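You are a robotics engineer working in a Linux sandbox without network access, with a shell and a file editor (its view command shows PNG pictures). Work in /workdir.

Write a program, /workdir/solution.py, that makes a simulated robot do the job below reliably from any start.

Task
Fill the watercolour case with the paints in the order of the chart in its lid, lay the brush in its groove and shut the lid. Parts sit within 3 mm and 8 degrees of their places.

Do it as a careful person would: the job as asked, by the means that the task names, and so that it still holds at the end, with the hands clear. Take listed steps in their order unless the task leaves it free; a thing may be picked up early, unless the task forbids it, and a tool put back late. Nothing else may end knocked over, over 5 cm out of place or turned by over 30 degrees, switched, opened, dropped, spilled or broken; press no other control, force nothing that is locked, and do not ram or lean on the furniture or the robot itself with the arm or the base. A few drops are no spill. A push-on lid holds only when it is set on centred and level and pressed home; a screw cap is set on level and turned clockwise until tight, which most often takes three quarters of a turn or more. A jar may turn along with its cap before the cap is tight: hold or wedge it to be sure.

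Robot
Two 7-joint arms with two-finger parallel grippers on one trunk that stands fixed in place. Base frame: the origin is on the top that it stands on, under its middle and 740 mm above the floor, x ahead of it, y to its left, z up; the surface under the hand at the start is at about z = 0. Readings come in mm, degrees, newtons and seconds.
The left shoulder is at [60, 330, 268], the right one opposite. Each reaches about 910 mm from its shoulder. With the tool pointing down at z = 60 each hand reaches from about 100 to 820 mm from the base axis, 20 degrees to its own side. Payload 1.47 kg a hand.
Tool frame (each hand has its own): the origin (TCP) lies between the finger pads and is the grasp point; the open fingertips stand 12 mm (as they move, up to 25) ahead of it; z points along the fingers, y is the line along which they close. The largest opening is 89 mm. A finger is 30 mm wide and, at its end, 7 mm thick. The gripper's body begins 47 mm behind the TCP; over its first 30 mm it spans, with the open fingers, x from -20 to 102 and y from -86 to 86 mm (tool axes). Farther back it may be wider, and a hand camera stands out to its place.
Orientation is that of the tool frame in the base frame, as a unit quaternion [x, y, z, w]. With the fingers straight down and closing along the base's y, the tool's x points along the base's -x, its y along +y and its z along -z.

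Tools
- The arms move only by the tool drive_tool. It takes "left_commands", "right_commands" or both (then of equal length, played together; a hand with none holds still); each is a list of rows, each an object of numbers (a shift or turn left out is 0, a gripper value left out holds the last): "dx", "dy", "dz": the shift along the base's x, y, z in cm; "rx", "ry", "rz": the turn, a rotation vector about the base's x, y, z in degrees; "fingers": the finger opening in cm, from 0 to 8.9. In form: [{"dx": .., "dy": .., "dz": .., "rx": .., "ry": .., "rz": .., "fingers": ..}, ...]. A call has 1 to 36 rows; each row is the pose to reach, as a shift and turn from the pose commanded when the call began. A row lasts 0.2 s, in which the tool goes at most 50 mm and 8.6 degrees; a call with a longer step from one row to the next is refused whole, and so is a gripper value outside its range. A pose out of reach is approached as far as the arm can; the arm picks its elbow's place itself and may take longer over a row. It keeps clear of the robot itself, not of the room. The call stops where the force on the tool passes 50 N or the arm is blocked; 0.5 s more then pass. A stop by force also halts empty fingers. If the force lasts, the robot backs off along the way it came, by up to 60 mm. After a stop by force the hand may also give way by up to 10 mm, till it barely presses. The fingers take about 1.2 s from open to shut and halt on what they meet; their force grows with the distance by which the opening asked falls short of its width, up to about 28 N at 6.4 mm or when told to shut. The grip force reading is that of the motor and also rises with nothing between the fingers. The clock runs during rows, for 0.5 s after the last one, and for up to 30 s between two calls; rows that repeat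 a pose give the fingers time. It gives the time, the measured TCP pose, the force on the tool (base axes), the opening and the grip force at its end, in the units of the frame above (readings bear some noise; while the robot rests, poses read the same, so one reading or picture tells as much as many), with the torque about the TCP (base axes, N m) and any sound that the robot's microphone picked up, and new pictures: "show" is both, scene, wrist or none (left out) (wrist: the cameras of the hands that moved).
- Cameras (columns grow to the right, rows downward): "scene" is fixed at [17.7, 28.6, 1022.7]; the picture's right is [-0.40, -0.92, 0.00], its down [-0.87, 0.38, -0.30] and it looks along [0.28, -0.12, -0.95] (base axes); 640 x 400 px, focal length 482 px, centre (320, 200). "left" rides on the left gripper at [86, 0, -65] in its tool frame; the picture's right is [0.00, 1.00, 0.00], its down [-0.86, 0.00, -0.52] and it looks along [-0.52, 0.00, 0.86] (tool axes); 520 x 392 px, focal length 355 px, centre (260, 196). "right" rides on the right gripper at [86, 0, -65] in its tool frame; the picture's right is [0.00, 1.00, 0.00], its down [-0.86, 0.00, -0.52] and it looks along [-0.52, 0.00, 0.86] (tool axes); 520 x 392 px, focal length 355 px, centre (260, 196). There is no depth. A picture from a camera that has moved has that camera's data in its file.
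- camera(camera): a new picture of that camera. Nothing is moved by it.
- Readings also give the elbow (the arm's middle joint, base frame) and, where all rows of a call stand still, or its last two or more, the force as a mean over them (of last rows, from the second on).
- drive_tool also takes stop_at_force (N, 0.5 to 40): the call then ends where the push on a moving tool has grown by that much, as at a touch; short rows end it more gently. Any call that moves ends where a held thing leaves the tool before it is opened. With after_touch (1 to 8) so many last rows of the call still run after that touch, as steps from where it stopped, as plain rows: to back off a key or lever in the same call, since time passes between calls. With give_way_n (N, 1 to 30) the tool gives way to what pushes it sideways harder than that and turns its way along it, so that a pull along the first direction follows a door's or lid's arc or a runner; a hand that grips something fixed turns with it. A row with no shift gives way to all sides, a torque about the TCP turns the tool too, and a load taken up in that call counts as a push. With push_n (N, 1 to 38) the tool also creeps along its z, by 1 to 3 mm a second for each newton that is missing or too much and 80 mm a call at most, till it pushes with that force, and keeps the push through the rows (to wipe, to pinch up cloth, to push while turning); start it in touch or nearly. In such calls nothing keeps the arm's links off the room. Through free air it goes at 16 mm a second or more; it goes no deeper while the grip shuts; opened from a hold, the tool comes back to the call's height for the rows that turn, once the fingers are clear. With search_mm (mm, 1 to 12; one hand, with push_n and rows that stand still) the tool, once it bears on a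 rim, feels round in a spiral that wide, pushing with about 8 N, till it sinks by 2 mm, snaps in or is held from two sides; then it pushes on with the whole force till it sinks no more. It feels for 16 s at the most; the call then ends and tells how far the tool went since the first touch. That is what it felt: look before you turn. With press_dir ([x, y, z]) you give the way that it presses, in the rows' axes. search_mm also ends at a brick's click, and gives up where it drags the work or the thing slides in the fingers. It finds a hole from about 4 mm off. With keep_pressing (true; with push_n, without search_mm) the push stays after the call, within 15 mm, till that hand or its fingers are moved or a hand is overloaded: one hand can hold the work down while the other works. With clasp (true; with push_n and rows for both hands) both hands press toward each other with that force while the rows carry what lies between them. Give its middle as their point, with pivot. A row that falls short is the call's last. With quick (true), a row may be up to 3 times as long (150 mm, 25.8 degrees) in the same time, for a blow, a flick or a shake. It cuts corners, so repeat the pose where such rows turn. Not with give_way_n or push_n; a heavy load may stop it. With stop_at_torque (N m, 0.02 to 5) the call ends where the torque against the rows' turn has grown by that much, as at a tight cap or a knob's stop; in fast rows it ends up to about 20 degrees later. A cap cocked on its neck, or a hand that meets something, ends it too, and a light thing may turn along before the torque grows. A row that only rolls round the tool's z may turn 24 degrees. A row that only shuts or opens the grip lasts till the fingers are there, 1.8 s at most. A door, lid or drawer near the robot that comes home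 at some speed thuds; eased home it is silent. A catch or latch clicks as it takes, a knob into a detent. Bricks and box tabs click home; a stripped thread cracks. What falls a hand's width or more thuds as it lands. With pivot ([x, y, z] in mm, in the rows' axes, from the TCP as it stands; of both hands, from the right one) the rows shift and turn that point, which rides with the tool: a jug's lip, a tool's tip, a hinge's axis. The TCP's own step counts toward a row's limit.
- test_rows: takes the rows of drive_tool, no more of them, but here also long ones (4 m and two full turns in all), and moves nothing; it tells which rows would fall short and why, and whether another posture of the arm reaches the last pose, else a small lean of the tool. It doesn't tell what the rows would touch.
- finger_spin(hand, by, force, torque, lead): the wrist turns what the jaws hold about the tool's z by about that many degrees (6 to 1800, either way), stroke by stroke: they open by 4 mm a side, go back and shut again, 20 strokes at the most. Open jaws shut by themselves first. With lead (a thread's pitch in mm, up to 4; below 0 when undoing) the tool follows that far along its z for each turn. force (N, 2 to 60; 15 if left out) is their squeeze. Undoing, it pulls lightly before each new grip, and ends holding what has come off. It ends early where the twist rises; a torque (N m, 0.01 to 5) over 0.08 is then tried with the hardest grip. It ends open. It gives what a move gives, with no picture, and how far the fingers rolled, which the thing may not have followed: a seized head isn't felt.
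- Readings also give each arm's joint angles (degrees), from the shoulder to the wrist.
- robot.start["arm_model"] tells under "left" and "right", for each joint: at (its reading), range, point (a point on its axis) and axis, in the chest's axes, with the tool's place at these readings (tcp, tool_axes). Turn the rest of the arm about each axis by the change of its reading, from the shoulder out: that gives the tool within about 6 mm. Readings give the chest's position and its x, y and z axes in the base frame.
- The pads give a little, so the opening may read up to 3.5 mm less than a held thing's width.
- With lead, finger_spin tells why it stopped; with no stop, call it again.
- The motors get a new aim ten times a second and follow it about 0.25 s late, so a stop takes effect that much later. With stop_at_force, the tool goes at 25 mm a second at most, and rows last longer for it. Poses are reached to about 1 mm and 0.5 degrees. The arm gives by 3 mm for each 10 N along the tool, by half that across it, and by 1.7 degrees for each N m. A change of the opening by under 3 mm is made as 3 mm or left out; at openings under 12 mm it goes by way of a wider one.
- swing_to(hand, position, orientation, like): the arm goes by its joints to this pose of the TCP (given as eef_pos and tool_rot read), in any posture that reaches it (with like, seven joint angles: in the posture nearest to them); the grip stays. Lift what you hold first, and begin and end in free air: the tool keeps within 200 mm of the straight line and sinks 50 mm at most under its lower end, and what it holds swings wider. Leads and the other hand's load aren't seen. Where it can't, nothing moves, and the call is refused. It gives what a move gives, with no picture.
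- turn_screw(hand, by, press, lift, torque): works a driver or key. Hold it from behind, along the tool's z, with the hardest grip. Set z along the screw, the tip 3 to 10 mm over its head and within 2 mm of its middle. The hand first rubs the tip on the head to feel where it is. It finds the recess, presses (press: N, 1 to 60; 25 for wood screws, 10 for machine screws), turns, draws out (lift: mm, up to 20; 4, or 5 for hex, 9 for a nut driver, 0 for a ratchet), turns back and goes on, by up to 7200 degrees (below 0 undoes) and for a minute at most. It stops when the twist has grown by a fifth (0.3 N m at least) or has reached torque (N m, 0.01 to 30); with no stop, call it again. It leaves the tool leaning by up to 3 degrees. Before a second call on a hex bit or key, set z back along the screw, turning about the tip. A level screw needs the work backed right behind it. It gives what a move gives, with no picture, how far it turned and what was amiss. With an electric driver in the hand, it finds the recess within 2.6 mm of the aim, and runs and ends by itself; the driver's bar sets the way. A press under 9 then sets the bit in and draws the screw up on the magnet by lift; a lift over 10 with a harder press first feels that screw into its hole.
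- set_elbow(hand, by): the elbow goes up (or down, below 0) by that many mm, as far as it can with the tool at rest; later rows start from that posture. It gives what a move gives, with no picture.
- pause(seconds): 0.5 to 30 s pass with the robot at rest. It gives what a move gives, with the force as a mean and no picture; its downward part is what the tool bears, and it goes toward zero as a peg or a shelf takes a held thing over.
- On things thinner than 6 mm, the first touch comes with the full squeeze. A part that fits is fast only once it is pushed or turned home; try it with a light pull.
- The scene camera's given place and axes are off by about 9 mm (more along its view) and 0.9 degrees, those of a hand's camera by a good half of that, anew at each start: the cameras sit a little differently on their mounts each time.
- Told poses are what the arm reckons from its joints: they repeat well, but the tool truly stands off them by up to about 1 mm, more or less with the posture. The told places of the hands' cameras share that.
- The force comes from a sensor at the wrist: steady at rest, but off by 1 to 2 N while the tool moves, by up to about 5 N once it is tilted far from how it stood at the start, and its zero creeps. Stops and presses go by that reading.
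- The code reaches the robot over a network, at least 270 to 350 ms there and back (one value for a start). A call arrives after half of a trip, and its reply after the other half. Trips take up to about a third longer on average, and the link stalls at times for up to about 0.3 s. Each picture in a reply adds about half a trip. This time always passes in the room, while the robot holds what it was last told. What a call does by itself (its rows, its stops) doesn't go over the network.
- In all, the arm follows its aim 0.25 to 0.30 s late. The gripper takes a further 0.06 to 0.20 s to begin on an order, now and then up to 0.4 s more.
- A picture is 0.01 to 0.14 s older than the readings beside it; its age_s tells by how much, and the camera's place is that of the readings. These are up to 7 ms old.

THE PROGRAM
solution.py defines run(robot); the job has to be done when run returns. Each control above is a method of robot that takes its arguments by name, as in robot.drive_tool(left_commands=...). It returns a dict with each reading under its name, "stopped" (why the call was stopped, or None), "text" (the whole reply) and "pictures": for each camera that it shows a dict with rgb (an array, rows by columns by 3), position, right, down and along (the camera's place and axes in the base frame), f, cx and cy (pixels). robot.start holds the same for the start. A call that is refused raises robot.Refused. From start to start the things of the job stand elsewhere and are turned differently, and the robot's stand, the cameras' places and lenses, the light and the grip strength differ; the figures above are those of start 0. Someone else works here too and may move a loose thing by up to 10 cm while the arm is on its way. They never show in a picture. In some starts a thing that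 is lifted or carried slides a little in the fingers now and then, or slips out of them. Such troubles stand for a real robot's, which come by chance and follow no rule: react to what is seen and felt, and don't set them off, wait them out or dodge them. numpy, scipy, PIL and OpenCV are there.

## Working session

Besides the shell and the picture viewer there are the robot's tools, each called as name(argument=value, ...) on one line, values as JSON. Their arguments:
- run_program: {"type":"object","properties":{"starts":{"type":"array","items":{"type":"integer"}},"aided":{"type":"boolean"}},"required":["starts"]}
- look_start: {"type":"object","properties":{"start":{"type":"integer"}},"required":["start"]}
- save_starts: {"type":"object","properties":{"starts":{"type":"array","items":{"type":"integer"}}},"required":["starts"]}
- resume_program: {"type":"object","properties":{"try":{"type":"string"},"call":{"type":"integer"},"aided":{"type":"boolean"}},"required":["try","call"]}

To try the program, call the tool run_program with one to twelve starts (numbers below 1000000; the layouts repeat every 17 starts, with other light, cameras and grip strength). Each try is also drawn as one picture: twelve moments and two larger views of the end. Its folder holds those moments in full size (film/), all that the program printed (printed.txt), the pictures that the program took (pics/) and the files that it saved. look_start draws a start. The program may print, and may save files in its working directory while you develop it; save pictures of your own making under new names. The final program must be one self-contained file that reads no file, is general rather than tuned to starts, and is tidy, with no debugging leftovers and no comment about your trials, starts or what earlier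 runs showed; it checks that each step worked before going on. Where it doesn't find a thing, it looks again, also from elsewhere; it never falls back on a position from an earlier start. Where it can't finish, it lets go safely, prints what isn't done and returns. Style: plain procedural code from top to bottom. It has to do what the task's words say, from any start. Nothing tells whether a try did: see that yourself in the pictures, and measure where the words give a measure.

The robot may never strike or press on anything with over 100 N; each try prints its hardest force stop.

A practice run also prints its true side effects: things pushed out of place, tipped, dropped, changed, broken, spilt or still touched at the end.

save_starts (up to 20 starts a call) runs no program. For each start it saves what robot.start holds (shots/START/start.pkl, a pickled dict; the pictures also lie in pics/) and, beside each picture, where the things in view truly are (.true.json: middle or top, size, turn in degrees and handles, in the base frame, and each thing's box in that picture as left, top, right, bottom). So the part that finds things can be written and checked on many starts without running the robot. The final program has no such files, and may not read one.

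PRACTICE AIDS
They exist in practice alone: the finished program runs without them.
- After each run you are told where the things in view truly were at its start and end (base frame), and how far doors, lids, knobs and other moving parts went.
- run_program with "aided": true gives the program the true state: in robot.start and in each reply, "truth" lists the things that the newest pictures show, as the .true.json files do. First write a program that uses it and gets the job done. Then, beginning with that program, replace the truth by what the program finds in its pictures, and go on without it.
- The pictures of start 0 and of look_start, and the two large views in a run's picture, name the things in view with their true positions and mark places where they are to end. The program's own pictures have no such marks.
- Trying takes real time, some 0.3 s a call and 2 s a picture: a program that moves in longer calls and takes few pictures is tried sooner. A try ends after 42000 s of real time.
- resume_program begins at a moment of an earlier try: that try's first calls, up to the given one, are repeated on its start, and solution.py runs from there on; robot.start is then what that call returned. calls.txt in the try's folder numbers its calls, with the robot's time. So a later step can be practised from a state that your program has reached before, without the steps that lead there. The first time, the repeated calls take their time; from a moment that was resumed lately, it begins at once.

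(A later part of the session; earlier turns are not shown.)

```bash
cd /workdir && wc -l vision.py job.py devtail.py && cat vision.py
```

```text
  583 vision.py
  797 job.py
   47 devtail.py
 1427 total
"""Fill the watercolour case in the order of its chart, lay the brush in its groove and shut the lid.

Lengths are in mm and angles in degrees. A pose is (origin, rotation matrix) in the base frame.
Case frame: origin in the middle of the tray's face, x along the row of wells, y toward the hinge.
Paint frame: origin in its middle, x across, y along, z out of the cake.
Brush frame: origin in its middle, x toward the tip.
"""
import cv2
import numpy as np
from scipy.ndimage import gaussian_filter1d, map_coordinates
from scipy.optimize import least_squares, linear_sum_assignment
from scipy.spatial.transform import Rotation

X, Y, Z = np.eye(3)
HANDS = ("left", "right")
OTHER, SIDE = dict(zip(HANDS, HANDS[::-1])), dict(zip(HANDS, (1, -1)))
POINT_DOWN = np.diag([1.0, -1.0, -1.0])  # from a thing's frame to the tool that holds it from above

MOUNT = np.array([86.0, 0.0, -65.0]), np.array([[0, -0.8555, -0.5178], [1, 0, 0], [0, -0.5178, 0.8555]])

BOARD_TOP = 9.0
TRAY_TOP = 25.0
TRAY = np.array([210.4, 98.3])
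WELL = np.array([21.4, 33.4])
WELL_DEPTH = 5.7
WELLS = np.array([[26.0 * (k - 3), 11.0, 0.0] for k in range(7)])
GROOVE = np.array([154.5, 13.6])
GROOVE_AT = np.array([0.0, -31.0, 0.0])
HINGE = np.array([0.0, 51.0, 0.0])
LID_LENGTH, LID_THICKNESS, LID_OPEN = 100.0, 24.0, 112.0
PAINT = np.array([20.0, 32.0, 15.0])
CAKE = np.array([17.6, 29.6])
LABEL = np.array([27.95, 9.0])
RIM_Z, CAKE_Z = 6.4, 7.2
BRUSH_LENGTH, BRUSH_RADIUS = 150.0, 5.9
FERRULE_X, HAIR_X, HAIR_RADIUS = 30.0, 54.3, 3.8
TEAL, GOLD, BRISTLE = np.array([0.1, 0.45, 0.45]), np.array([0.8, 0.6, 0.2]), np.array([0.35, 0.18, 0.08])

PAINT_GRIP, BRUSH_GRIP = 24.0, 21.5  # how far the TCP stands above the middle of what it holds
BRUSH_HOLD_X = {"tip": -14.0, "butt": 0.0}  # where it is held, by the end that the camera is over
PAINT_SEATS = [(well + Z * (PAINT[2] / 2 - WELL_DEPTH), np.eye(3)) for well in WELLS]
BRUSH_SEAT = GROOVE_AT + Z * 0.4, np.eye(3)
MATCH = 3.0  # the largest colour_gap at which a paint can be a swatch's
MOST_FOLD = 179.0  # the elbow's stop; by swinging the elbow aside the arm reaches a little nearer still

STATE = {}


# ---------------------------------------------------------------- geometry

def turn(vector):
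    return Rotation.from_rotvec(vector, degrees=True).as_matrix()


def turn_of(matrix):
    return Rotation.from_matrix(matrix).as_rotvec(degrees=True)


def unit(v):
    return v / np.maximum(np.linalg.norm(v, axis=-1, keepdims=True), 1e-9)


def heading(axis):
    return np.degrees(np.arctan2(axis[1], axis[0]))


def to_base(pose, points):
    return np.asarray(points, float) @ pose[1].T + pose[0]


def to_local(pose, points):
    return (np.asarray(points, float) - pose[0]) @ pose[1]


def nudge(pose, step, axes=np.eye(3)):
    """The pose shifted by step[:3] and turned about its origin by step[3:], both in the given axes."""
    return pose[0] + axes @ step[:3], turn(axes @ step[3:6]) @ pose[1]


def compose(a, b):
    return to_base(a, b[0]), a[1] @ b[1]


def relative(a, b):
    """Pose b in the frame of pose a."""
    return to_local(a, b[0]), a[1].T @ b[1]


def moved(pose, shift):
    """The pose shifted along its own axes."""
    return to_base(pose, shift), pose[1]


def raised(pose, by):
    return pose[0] + Z * by, pose[1]


def at_height(pose, z):
    return raised(pose, z - pose[0][2])


def gap_between(a, b):
    return np.linalg.norm(a[0] - b[0]), np.linalg.norm(turn_of(a[1] @ b[1].T))


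def apart(a, b):
    """The level distance between two poses."""
    return np.linalg.norm((a[0] - b[0])[:2])


def tip_reach(opening):
    """How far the fingertips stand ahead of the TCP."""
    return np.interp(opening, [0, 20, 32, 44, 60, 75, 89], [25, 25.3, 24.9, 23.8, 21.2, 17.2, 12])


# ---------------------------------------------------------------- pictures

def tool_pose(reply, hand):
    return np.array(reply[hand + "_eef_pos"], float), Rotation.from_quat(reply[hand + "_tool_rot"]).as_matrix()


def lens_axes(picture):
    return Rotation.from_matrix(np.array([picture[k] for k in ("right", "down", "along")]).T).as_matrix()


def view_of(reply, camera):
    picture = reply["pictures"][camera]
    view = {"camera": camera, "rgb": np.asarray(picture["rgb"], np.float32)[..., :3], "f": picture["f"],
            "centre": np.array([picture["cx"], picture["cy"]]) - 0.5}
    view["grey"] = view["rgb"].mean(2)
    if camera in HANDS:
        axes = lens_axes(picture) @ MOUNT[1].T
        view["tool"] = np.array(reply[camera + "_eef_pos"], float), axes
        view["opening"] = reply[camera + "_width"]
    else:
        view["eye"] = np.array(picture["position"], float), lens_axes(picture)
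    return view


def eye_of(view, mount=None):
    if "eye" in view:
        return view["eye"]
    mount = mount or STATE[view["camera"]]["mount"]
    return to_base(view["tool"], mount[0]), view["tool"][1] @ mount[1]


def project(view, points, mount=None):
    q = to_local(eye_of(view, mount), points)
    return view["f"] * q[..., :2] / np.maximum(q[..., 2:], 1e-3) + view["centre"]


def on_level(view, pixels, z):
    """The points at height z that the pixels show."""
    origin, axes = eye_of(view)
    flat = (np.asarray(pixels, float) - view["centre"]) / view["f"]
    rays = flat @ axes[:, :2].T + axes[:, 2]
    return origin + rays * (z - origin[2]) / np.minimum(rays[..., 2:], -1e-3)


def sample(image, pixels):
    if image.ndim == 3:
        return np.stack([sample(image[..., c], pixels) for c in range(3)], -1)
    return map_coordinates(image, [pixels[..., 1], pixels[..., 0]], order=1, mode="nearest")


def behind_box(view, points, pose, low, high):
    """Which points a box hides from the camera."""
    start = to_local(pose, eye_of(view)[0])
    way = to_local(pose, points) - start
    way = np.where(np.abs(way) < 1e-9, 1e-9, way)
    a, b = (np.asarray(low) - start) / way, (np.asarray(high) - start) / way
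    enter, leave = np.minimum(a, b).max(-1), np.maximum(a, b).min(-1)
    return (enter < leave) & (enter < 1) & (leave > 0)


def in_sight(view, points, boxes=(), margin=2.0):
    """Which points lie in the picture, hidden neither by the fingers nor by the boxes."""
    pixels = project(view, points)
    seen = (pixels > 3).all(-1) & (pixels < np.array(view["rgb"].shape[1::-1]) - 4).all(-1)
    boxes = list(boxes)
    if "tool" in view:
        inner, tip = view["opening"] / 2 - margin, tip_reach(view["opening"]) + margin
        for side in (1, -1):
            for thick, end in ((9, tip), (16, tip - 9), (45, tip - 45)):
                near, far = sorted((side * inner, side * (inner + thick + 2 * margin)))
                boxes.append((view["tool"], (-16 - margin, near, -60), (16 + margin, far, end)))
    for box in boxes:
        seen &= ~behind_box(view, points, *box)
    return seen


# ---------------------------------------------------------------- fitting outlines to edges

def outline(centre, a, b, size, spacing=2.5, corner=1.5):
    """Points on a rectangle spanned by a and b, with their tangents and outward normals."""
    rows = []
    for across, along, width, length in ((a, b, size[0], size[1]), (b, a, size[1], size[0])):
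        steps = np.linspace(corner - length / 2, length / 2 - corner, max(3, int(length / spacing)))
        rows += [(centre + s * across * width / 2 + t * along, along, s * across) for s in (1, -1) for t in steps]
    return np.array(rows)


def find_edges(view, image, pose, marks, reach):
    """Along each mark's normal, the place within reach (pixels) where the image rises most."""
    points = to_base(pose, marks[:, 0])
    pixels = project(view, points)
    tangent = unit(project(view, points + 0.1 * marks[:, 1] @ pose[1].T) - pixels)
    normal = tangent[:, ::-1] * [1, -1]
    outward = project(view, points + 0.1 * marks[:, 2] @ pose[1].T) - pixels
    normal *= np.sign((normal * outward).sum(1))[:, None]
    steps = np.arange(-reach - 2, reach + 2.01, 0.5)
    line = pixels[:, None] + steps[:, None] * normal[:, None]
    profile = np.mean([sample(image, line + t * tangent[:, None]) for t in (-2, -1, 0, 1, 2)], axis=0)
    slope = 2 * gaussian_filter1d(profile, 1.4, axis=1, order=1, mode="nearest")
    k = (slope * np.exp(-0.3 * (steps / reach) ** 2))[:, 4:-4].argmax(1) + 4
    before, peak, after = (slope[np.arange(len(k)), k + d] for d in (-1, 0, 1))
    offset = steps[k] + np.clip(0.25 * (before - after) / np.minimum(before - 2 * peak + after, -1e-6), -0.5, 0.5)
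    found = (peak > 0.8 + 0.025 * sample(view["grey"], pixels)) & (peak >= 0.95 * np.maximum(before, after))
    return {"view": view, "points": marks[found, 0], "pixels": (pixels + offset[:, None] * normal)[found],
            "normals": normal[found], "sought": len(marks)}


def misfit(edges, pose, mount=None):
    return ((project(edges["view"], to_base(pose, edges["points"]), mount) - edges["pixels"]) * edges["normals"]).sum(1)


def robust_solve(residuals, spread, softness, start=None):
    """Minimise the residuals, heeding outliers little; spread is how far each unknown may be expected from zero."""
    spread = np.asarray(spread, float)
    x = np.zeros(len(spread)) if start is None else start.copy()
    for _ in range(6):
        r = residuals(x)
        jacobian = np.stack([(residuals(x + 1e-3 * e) - r) / 1e-3 for e in np.eye(len(x))], 1)
        weighted = jacobian.T / (1 + (r / softness) ** 2) / (2 * softness) ** 2
        step = np.linalg.solve(weighted @ jacobian + np.diag(spread ** -2.0), -weighted @ r - x / spread ** 2)
        x += step
        if np.abs(step).max() < 0.01:
            break
    return x


def fit_pose(views, edges_of, guess, spread, reaches, axes=np.eye(3), halo=0.3):
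    """Fit a thing's pose to its edges in the views; also gives the share and the number of marks that fit.

    spread is how far off the guess may be, along and about the axes; halo is how far (pixels) blur may swell it.
    """
    pose, solved = guess, np.zeros(7)
    for reach in reaches:
        found = [e for view in views for e in edges_of(view, pose, reach)]
        if sum(len(e["points"]) for e in found) < 8:
            return guess, 0.0, 0

        def residuals(x):
            return np.concatenate([misfit(e, nudge(guess, x, axes)) + x[6] for e in found])

        solved = robust_solve(residuals, np.r_[spread, halo], max(0.3, reach / 5), solved)
        pose = nudge(guess, solved, axes)
    good = int((np.abs(residuals(solved)) < 0.9).sum())
    return pose, good / sum(e["sought"] for e in found), good


def plan_of(view, z, cell):
    """A grid over the table at height z, the picture laid out on it, and which cells the camera sees."""
    plan = np.stack(np.broadcast_arrays(np.arange(20, 640, cell)[None], np.arange(-700, 700, cell)[:, None], z), -1)
    image = cv2.remap(view["rgb"], project(view, plan).astype(np.float32), None, cv2.INTER_LINEAR)
    return plan, image, cv2.erode(in_sight(view, plan).astype(np.uint8), np.ones((5, 5)))


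def cover(points, centre, size, cell):
    """How much of the cell at each point a rectangle covers."""
    return np.clip((np.asarray(size) / 2 - np.abs(points - np.asarray(centre)[:2])).min(-1) / cell + 0.5, 0, 1)


def best_match(plan, feature, pattern_of, radius, headings):
    """The score and pose of the best match of a turned pattern in a plan."""
    cell = plan[0, 1, 0] - plan[0, 0, 0]
    half = int(radius / cell)
    span = np.arange(-half, half + 1) * cell
    patch = np.stack(np.broadcast_arrays(span[None], span[:, None], 0.0), -1)
    feature = np.pad(feature.astype(np.float32), half)
    best = -1.0, None
    for angle in headings:
        pattern, mask = (a.astype(np.float32) for a in pattern_of((patch @ turn(Z * angle))[..., :2], cell))
        energy = np.maximum(cv2.matchTemplate(feature ** 2, mask, cv2.TM_CCORR), 0) + 0.02 * mask.sum()
        score = cv2.matchTemplate(feature, pattern, cv2.TM_CCORR) / np.sqrt(energy * (pattern ** 2).sum())
        _, top, _, (col, row) = cv2.minMaxLoc(score)
        if top > best[0]:
            best = top, (plan[row, col].copy(), turn(Z * angle))
    return best


def bare_spot(view, near):
    """A place near a point with nothing on or round it."""
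    smooth = cv2.medianBlur(view["rgb"].astype(np.uint8), 5)
    plan, image, seen = plan_of(dict(view, rgb=smooth), BOARD_TOP, 2.0)
    bare = seen * (np.abs(contrast(image.max(2))) < 0.4) * ~behind_box(view, plan, *lid_box(STATE["case"], 20))
    room = 2 * cv2.distanceTransform(bare.astype(np.uint8), cv2.DIST_L2, 3)
    distance = np.linalg.norm((plan - near)[..., :2], axis=2)
    score = np.where(distance < 170, np.minimum(room, 48) - 0.05 * distance, -99)
    return plan[np.unravel_index(score.argmax(), score.shape)]


# ---------------------------------------------------------------- the case

CASE_MARKS = np.concatenate([outline(w, X, Y, WELL) for w in WELLS] + [outline(GROOVE_AT, X, Y, GROOVE, 4)]
                            + [outline(np.zeros(3), X, Y, TRAY, 5, 3) * [[1], [1], [-1]]])


def case_edges(view, pose, reach):
    boxes = [(pose, WELLS[k] - [11.5, 17.5, 1], WELLS[k] + [11.5, 17.5, 11]) for k in STATE.get("filled", ())]
    if STATE.get("brush_laid"):
        boxes.append((pose, GROOVE_AT - [78, 7.5, 1], GROOVE_AT + [78, 7.5, 8]))
    if view.get("opening", 99) < 20:
        boxes.append((view["tool"], (-80, -8, 10), (95, 8, 32)))
    elif view.get("opening", 99) < 36:
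        boxes.append((view["tool"], (-14, -17, 10), (14, 17, 36)))
    seen = in_sight(view, to_base(pose, CASE_MARKS[:, 0]), boxes)
    return [find_edges(view, view["grey"], pose, CASE_MARKS[seen], reach)]


def contrast(image):
    logs = np.log(image.astype(np.float32) + 8)
    return np.tanh(4 * (cv2.GaussianBlur(logs, (0, 0), 0.7) - cv2.GaussianBlur(logs, (0, 0), 3)))


def tray_pattern(points, cell):
    hollows = sum(cover(points, w, WELL, cell) for w in WELLS) + cover(points, GROOVE_AT, GROOVE, cell)
    mask = cover(points, (0, 0), TRAY + 10, cell)
    return contrast(40 + 160 * cover(points, (0, 0), TRAY, cell) - 90 * hollows) * mask, mask


def spot_case(view):
    """The score and rough pose of what looks most like the open case."""
    plan, image, seen = plan_of(view, TRAY_TOP, 2.0)
    return best_match(plan, contrast(image.min(2)) * seen, tray_pattern, 124, np.arange(-180, 1, 3))


def calibrate(hand, views, pose):
    """Find the camera's true mount, and the case, from views of the case with the hand turned differently."""
    STATE[hand]["mount"], solved = MOUNT, np.zeros(13)
    starts = [moved(pose, (x, y, 0)) for x in (0, -11, 11, -22, 22) for y in (0, -12, 12)]
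    seen_at = [max((fit_pose([view], case_edges, start, [9, 9, 9, 1, 1, 3], (10, 6, 3, 2)) for start in starts),
                   key=lambda fit: fit[1])[0] for view in views]
    for reach, softness in ((2, 5.0), (3, 0.7), (2, 0.5)):
        found = [e for view, place in zip(views, seen_at) for e in case_edges(view, place, reach)]

        def residuals(x):
            return np.concatenate([misfit(e, nudge(pose, x[6:]), nudge(MOUNT, x)) + x[12] for e in found])

        solved = robust_solve(residuals, [5, 5, 5, 1, 1, 1, 20, 20, 1e-3, 1e-3, 1e-3, 5, 0.3], softness, solved)
        STATE[hand]["mount"], seen_at = nudge(MOUNT, solved), [nudge(pose, solved[6:])] * len(views)
    return seen_at[0]


def note_white(view, case):
    """Take the camera's colour cast from the tray."""
    points = to_base(case, [(x, y, 0) for x in range(-98, 99, 7) for y in (-44, -15, 38)])
    colours = sample(view["rgb"], project(view, points[in_sight(view, points)]))
    usable = colours[colours.max(1) <= max(240, np.percentile(colours.max(1), 20))]
    STATE[view["camera"]]["white"] = np.median(usable / usable.mean(1, keepdims=True), 0).astype(np.float32)


def balanced(view):
    return view["rgb"] / STATE[view["camera"]]["white"]


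def lid_pose(case, angle):
    """The lid's frame: origin on the hinge, -y toward its free edge, z out of its top."""
    return to_base(case, HINGE), case[1] @ turn(-X * angle)


def lid_box(case, margin=0.0):
    return (lid_pose(case, LID_OPEN), np.array([-106, -LID_LENGTH - 1, 0]) - margin,
            np.array([106, 0, LID_THICKNESS]) + margin)


def read_swatch(view, case, k):
    """The colour of the swatch above well k, relative to the paper beside it; None if it is not wholly in sight."""
    points = [[(WELLS[k, 0] + x, -up, 15.5) for x in np.arange(-17, 17.1, 0.5)] for up in range(56, 73, 2)]
    points = to_base(lid_pose(case, LID_OPEN), points)
    if not in_sight(view, points).all():
        return None
    rows = sample(balanced(view), project(view, points))
    paper = np.stack([rows[:, :18].min(2).max(1), rows[:, -18:].min(2).max(1)])
    white = np.where(paper.min(0) > 0.75 * paper.max(0), paper.mean(0), paper.max(0))
    return np.median((rows[:, 24:-24] / white[:, None, None]).reshape(-1, 3), 0)


# ---------------------------------------------------------------- the paints

# A paint's coloured faces: middle, the axes that span them, normal, size.
FACES = [(Z * CAKE_Z, X, Y, Z, CAKE)] + [(s * PAINT[0] / 2, Y, Z, s, LABEL) for s in (X, -X)]
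# How a paint can rest: upright, on a side, on an end, upside down.
RESTS = [np.eye(3), turn(Y * 90), turn(X * 90), turn(Y * 180)]


def tint_of(colour):
    """Weights that give zero on white, grey and black and most on this colour."""
    return unit(colour - colour.mean()).astype(np.float32)


def faces_shown(view, pose):
    eye = to_local(pose, eye_of(view)[0])
    return [face for face in FACES if unit(eye - face[0]) @ face[3] > 0.3]


def paint_edges(colour, where="loose"):
    """An edge finder for a paint: the outlines of cake and labels; "held", the sharp ones; "seated", the cake's."""
    def edges_of(view, pose, reach):
        eye, parts = to_local(pose, eye_of(view)[0]), [np.zeros((0, 3, 3))]
        for middle, a, b, normal, size in faces_shown(view, pose):
            marks = outline(middle, a, b, size, 1.3, 1.5)
            if size is CAKE:
                near = ((eye - marks[:, 0]) * marks[:, 2]).sum(1) > 0
                marks[near, 0, 2] = RIM_Z
                parts.append(marks[near] if where == "held" else marks)
            elif where != "seated":
                parts.append(marks)
        marks = np.concatenate(parts)
        seen = in_sight(view, to_base(pose, marks[:, 0]), margin=0.0)
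        return [find_edges(view, balanced(view) @ (1 / 3 - 2 * tint_of(colour)), pose, marks[seen], reach)]
    return edges_of


def face_colours(view, pose, face):
    """The colours seen well inside a face, and along the white border round it."""
    middle, a, b, normal, size = face
    steps = np.linspace(-0.36, 0.36, 7)
    inside = np.array([middle + s * size[0] * a + t * size[1] * b for s in steps for t in steps])
    border = outline(middle - normal * (0.6 if size is CAKE else 0), a, b, size + 1.8, 3, 2)[:, 0]
    image = balanced(view)
    return [sample(image, project(view, to_base(pose, points))) for points in (inside, border)]


def likeness(view, pose, colour):
    """How much more of the colour lies on each face in sight than on its border; the worst face counts most."""
    gaps = []
    for face in faces_shown(view, pose):
        inside, border = (c @ tint_of(colour) / (c.mean(1) + 10) for c in face_colours(view, pose, face))
        gaps.append(np.percentile(inside, 25) - np.mean(border))
    return (np.mean(gaps) + np.min(gaps)) / 2 if gaps else 0.0


def colour_of(view, pose):
    """A paint's colour relative to the white of its pan, taken where it shines least."""
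    eye = to_local(pose, eye_of(view)[0])
    face = max(FACES, key=lambda f: unit(eye - f[0]) @ f[3] * f[4].prod())
    inside, border = face_colours(view, pose, face)
    purity = np.ptp(inside, axis=1) / (inside.max(1) + 5)
    return np.median(inside[purity >= np.median(purity)], 0) / (np.percentile(border.max(1), 70) + 1)


def colour_gap(seen, swatch):
    """How unlike a swatch a paint looks, allowing for some shade and shine."""
    gain, shine = np.meshgrid(np.linspace(-0.7, 0.7, 29), np.linspace(0, 0.5, 21))
    model = ((np.exp(gain)[..., None] * swatch) ** 2.2 + shine[..., None] ** 2.2) ** (1 / 2.2)
    error = ((model - seen) ** 2).sum(-1) / (0.04 + 0.05 * seen.max()) ** 2
    return float(np.sqrt((error + (gain / 0.25) ** 2 + (shine / 0.25) ** 2).min()))


def colour_patches(view):
    """The compact coloured patches in a picture: middle, second moments and colour of each."""
    image = cv2.GaussianBlur(balanced(view), (0, 0), 0.6)
    purity = np.ptp(image, axis=2) / (image.max(2) + 12)
    patches = []
    for level in (0.65, 0.55, 0.46, 0.38, 0.31, 0.25, 0.19, 0.13):
        mask = cv2.morphologyEx((purity > level).astype(np.uint8), cv2.MORPH_OPEN, np.ones((2, 2)), anchor=(0, 0))
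        count, labels, stats, _ = cv2.connectedComponentsWithStats(mask, connectivity=4)
        for k in np.flatnonzero((stats[:, 4] > 50) & (stats[:, 4] < 12000)):
            left, top, width, height, area = stats[k]
            pixels = np.argwhere(labels[top:top + height, left:left + width] == k)[:, ::-1] + [left, top]
            middle, moments = pixels.mean(0), np.cov(pixels.T) + np.eye(2) / 12
            known = any(np.linalg.norm(middle - p[0]) < 1.5 and area < 1.2 * p[3] for p in patches)
            if k and not known and area > 0.88 * 12 * np.sqrt(np.linalg.det(moments)):
                patches.append((middle, moments, np.median(image[pixels[:, 1], pixels[:, 0]], 0), area))
    return patches


def poses_for_patch(view, patch, floor, rests):
    """The poses of a paint resting at that height in which one of its faces has the patch's shape."""
    poses, angles = [], np.arange(0, 360, 5.0)
    for rest in rests:
        height = floor + np.abs(rest[2]) @ PAINT / 2
        axes = turn(angles[:, None] * Z) @ rest
        for middle, a, b, normal, size in FACES:
            point = on_level(view, patch[0], height + (rest @ middle)[2])
            slope = (project(view, point + np.eye(3)) - patch[0]).T
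            sides = slope @ axes @ np.stack([a * size[0], b * size[1]], 1)
            ratios = np.linalg.eigvals(np.linalg.inv(patch[1]) @ sides @ sides.transpose(0, 2, 1) / 12).real
            error = np.linalg.norm(np.log(np.maximum(ratios, 1e-6)), axis=1)
            error[axes @ normal @ unit(eye_of(view)[0] - point) < 0.3] = 9
            best = (error < 0.55) & (error <= np.roll(error, 1)) & (error < np.roll(error, -1))
            for k in np.flatnonzero(best):
                if rest is not RESTS[0] or size is LABEL or angles[k] < 180:
                    poses.append((point - axes[k] @ middle, axes[k]))
    return poses


def spot_paints(view, case, swatch=None):
    """The upright paints in a picture; or, given a swatch, the paints of about its hue however they lie."""
    paints = []
    for patch in colour_patches(view):
        spot = on_level(view, patch[0], TRAY_TOP)
        if behind_box(view, spot, *lid_box(case, 2)) or not in_sight(view, spot):
            continue
        if swatch is not None and tint_of(patch[2]) @ tint_of(swatch) < 0.9:
            continue
        on_case = (np.abs(to_local(case, spot)[:2]) < TRAY / 2 + 5).all()
        poses = poses_for_patch(view, patch, TRAY_TOP if on_case else BOARD_TOP, RESTS[:1] if swatch is None else RESTS)
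        scores = np.array([likeness(view, pose, patch[2]) for pose in poses])
        for k in np.argsort(-scores)[:4]:
            if scores[k] < 0.04:
                break
            for lean, trust in ((1.5, 1.0), (15, 0.8)):
                spread = [9, 9, 5, lean, lean, 12]
                pose, share, count = fit_pose([view], paint_edges(patch[2]), poses[k], spread, (3, 2))
                score = likeness(view, pose, patch[2])
                if share > 0.7 and count > 35 and score > 0.08 and -5 < pose[0][2] < 60:
                    worth = trust * score * count * share ** 2
                    paints.append({"pose": pose, "colour": colour_of(view, pose), "worth": worth})
                if share > 0.95:
                    break
    kept = []
    for paint in sorted(paints, key=lambda p: -p["worth"]):
        if all(apart(paint["pose"], other["pose"]) > 16 for other in kept):
            kept.append(paint)
    return kept


# ---------------------------------------------------------------- the brush

def brush_edges(view, pose, reach):
    """The brush's flanks, its butt, and the two ends of its ferrule."""
    eye, image = to_local(pose, eye_of(view)[0]), balanced(view)
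    facing = unit(eye * [0, 1, 1])
    side = np.cross(facing, X)

    def flanks(xs, radii):
        return [(x * X + s * r * side, X, s * side) for x, r in zip(xs, radii) for s in (1, -1)]

    def ring(x, radius):
        arcs = [(np.cos(a) * facing + np.sin(a) * side, np.cos(a) * side - np.sin(a) * facing)
                for a in np.linspace(-0.7, 0.7, 12)]
        return [(x * X + radius * out, along, X) for out, along in arcs]

    butt = X * (BRUSH_RADIUS - BRUSH_LENGTH / 2)
    back = unit(np.cross(eye - butt, side))
    back *= -np.sign(back[0])
    end = [(butt + BRUSH_RADIUS * out, along, out) for a in np.linspace(-0.8, 0.8, 12)
           for out, along in [(np.cos(a) * back + np.sin(a) * side, np.cos(a) * side - np.sin(a) * back)]]
    handle, ferrule = np.arange(-62, FERRULE_X - 2, 3), np.arange(FERRULE_X + 2, HAIR_X - 1, 1.5)
    taper = np.interp(ferrule, [FERRULE_X, HAIR_X], [BRUSH_RADIUS, HAIR_RADIUS])
    groups = [(flanks(handle, [BRUSH_RADIUS] * len(handle)) + end, -3 * tint_of(TEAL)),
              (flanks(ferrule, taper), -2 * tint_of(GOLD)),
              (ring(FERRULE_X, BRUSH_RADIUS), 2 * tint_of(GOLD - TEAL)),
              (ring(HAIR_X, HAIR_RADIUS), unit(BRISTLE - GOLD).astype(np.float32))]
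    found = []
    for marks, weights in groups:
        marks = np.array(marks)
        seen = in_sight(view, to_base(pose, marks[:, 0]), margin=-1.0)
        found.append(find_edges(view, image @ weights, pose, marks[seen], reach))
    return found


def brush_pattern(points, cell):
    mask = cover(points, (-5, 0), (150, 22), cell)
    pattern = cover(points, (-22, 0), (104, 10), cell) - cover(points, (46, 0), (32, 9), cell)
    return pattern * mask, mask


def spot_brush(view, case):
    """The brush's pose as one picture shows it, or None."""
    plan, image, seen = plan_of(view, TRAY_TOP, 2.0)
    red, green, blue = np.moveaxis(image / STATE[view["camera"]]["white"], 2, 0)
    light = (red + green + blue) / 3 + 10
    teal = np.clip((np.minimum(green, blue) - red - 2) / light * 5, 0, 1)
    gold = np.clip((np.minimum(red, green) - blue) / light * 3 - 0.9, 0, 1)
    seen = seen * ~behind_box(view, plan, *lid_box(case, 2))
    score, pose = best_match(plan, (teal - gold) * seen, brush_pattern, 84, np.arange(0, 360, 4))
    if score < 0.4:
        return None
    pose, share, count = fit_pose([view], brush_edges, pose, [9, 9, 3, 1e-3, 1, 5], (8, 4, 2), pose[1], halo=1.0)
    return pose if share > 0.5 and count > 40 else None
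```

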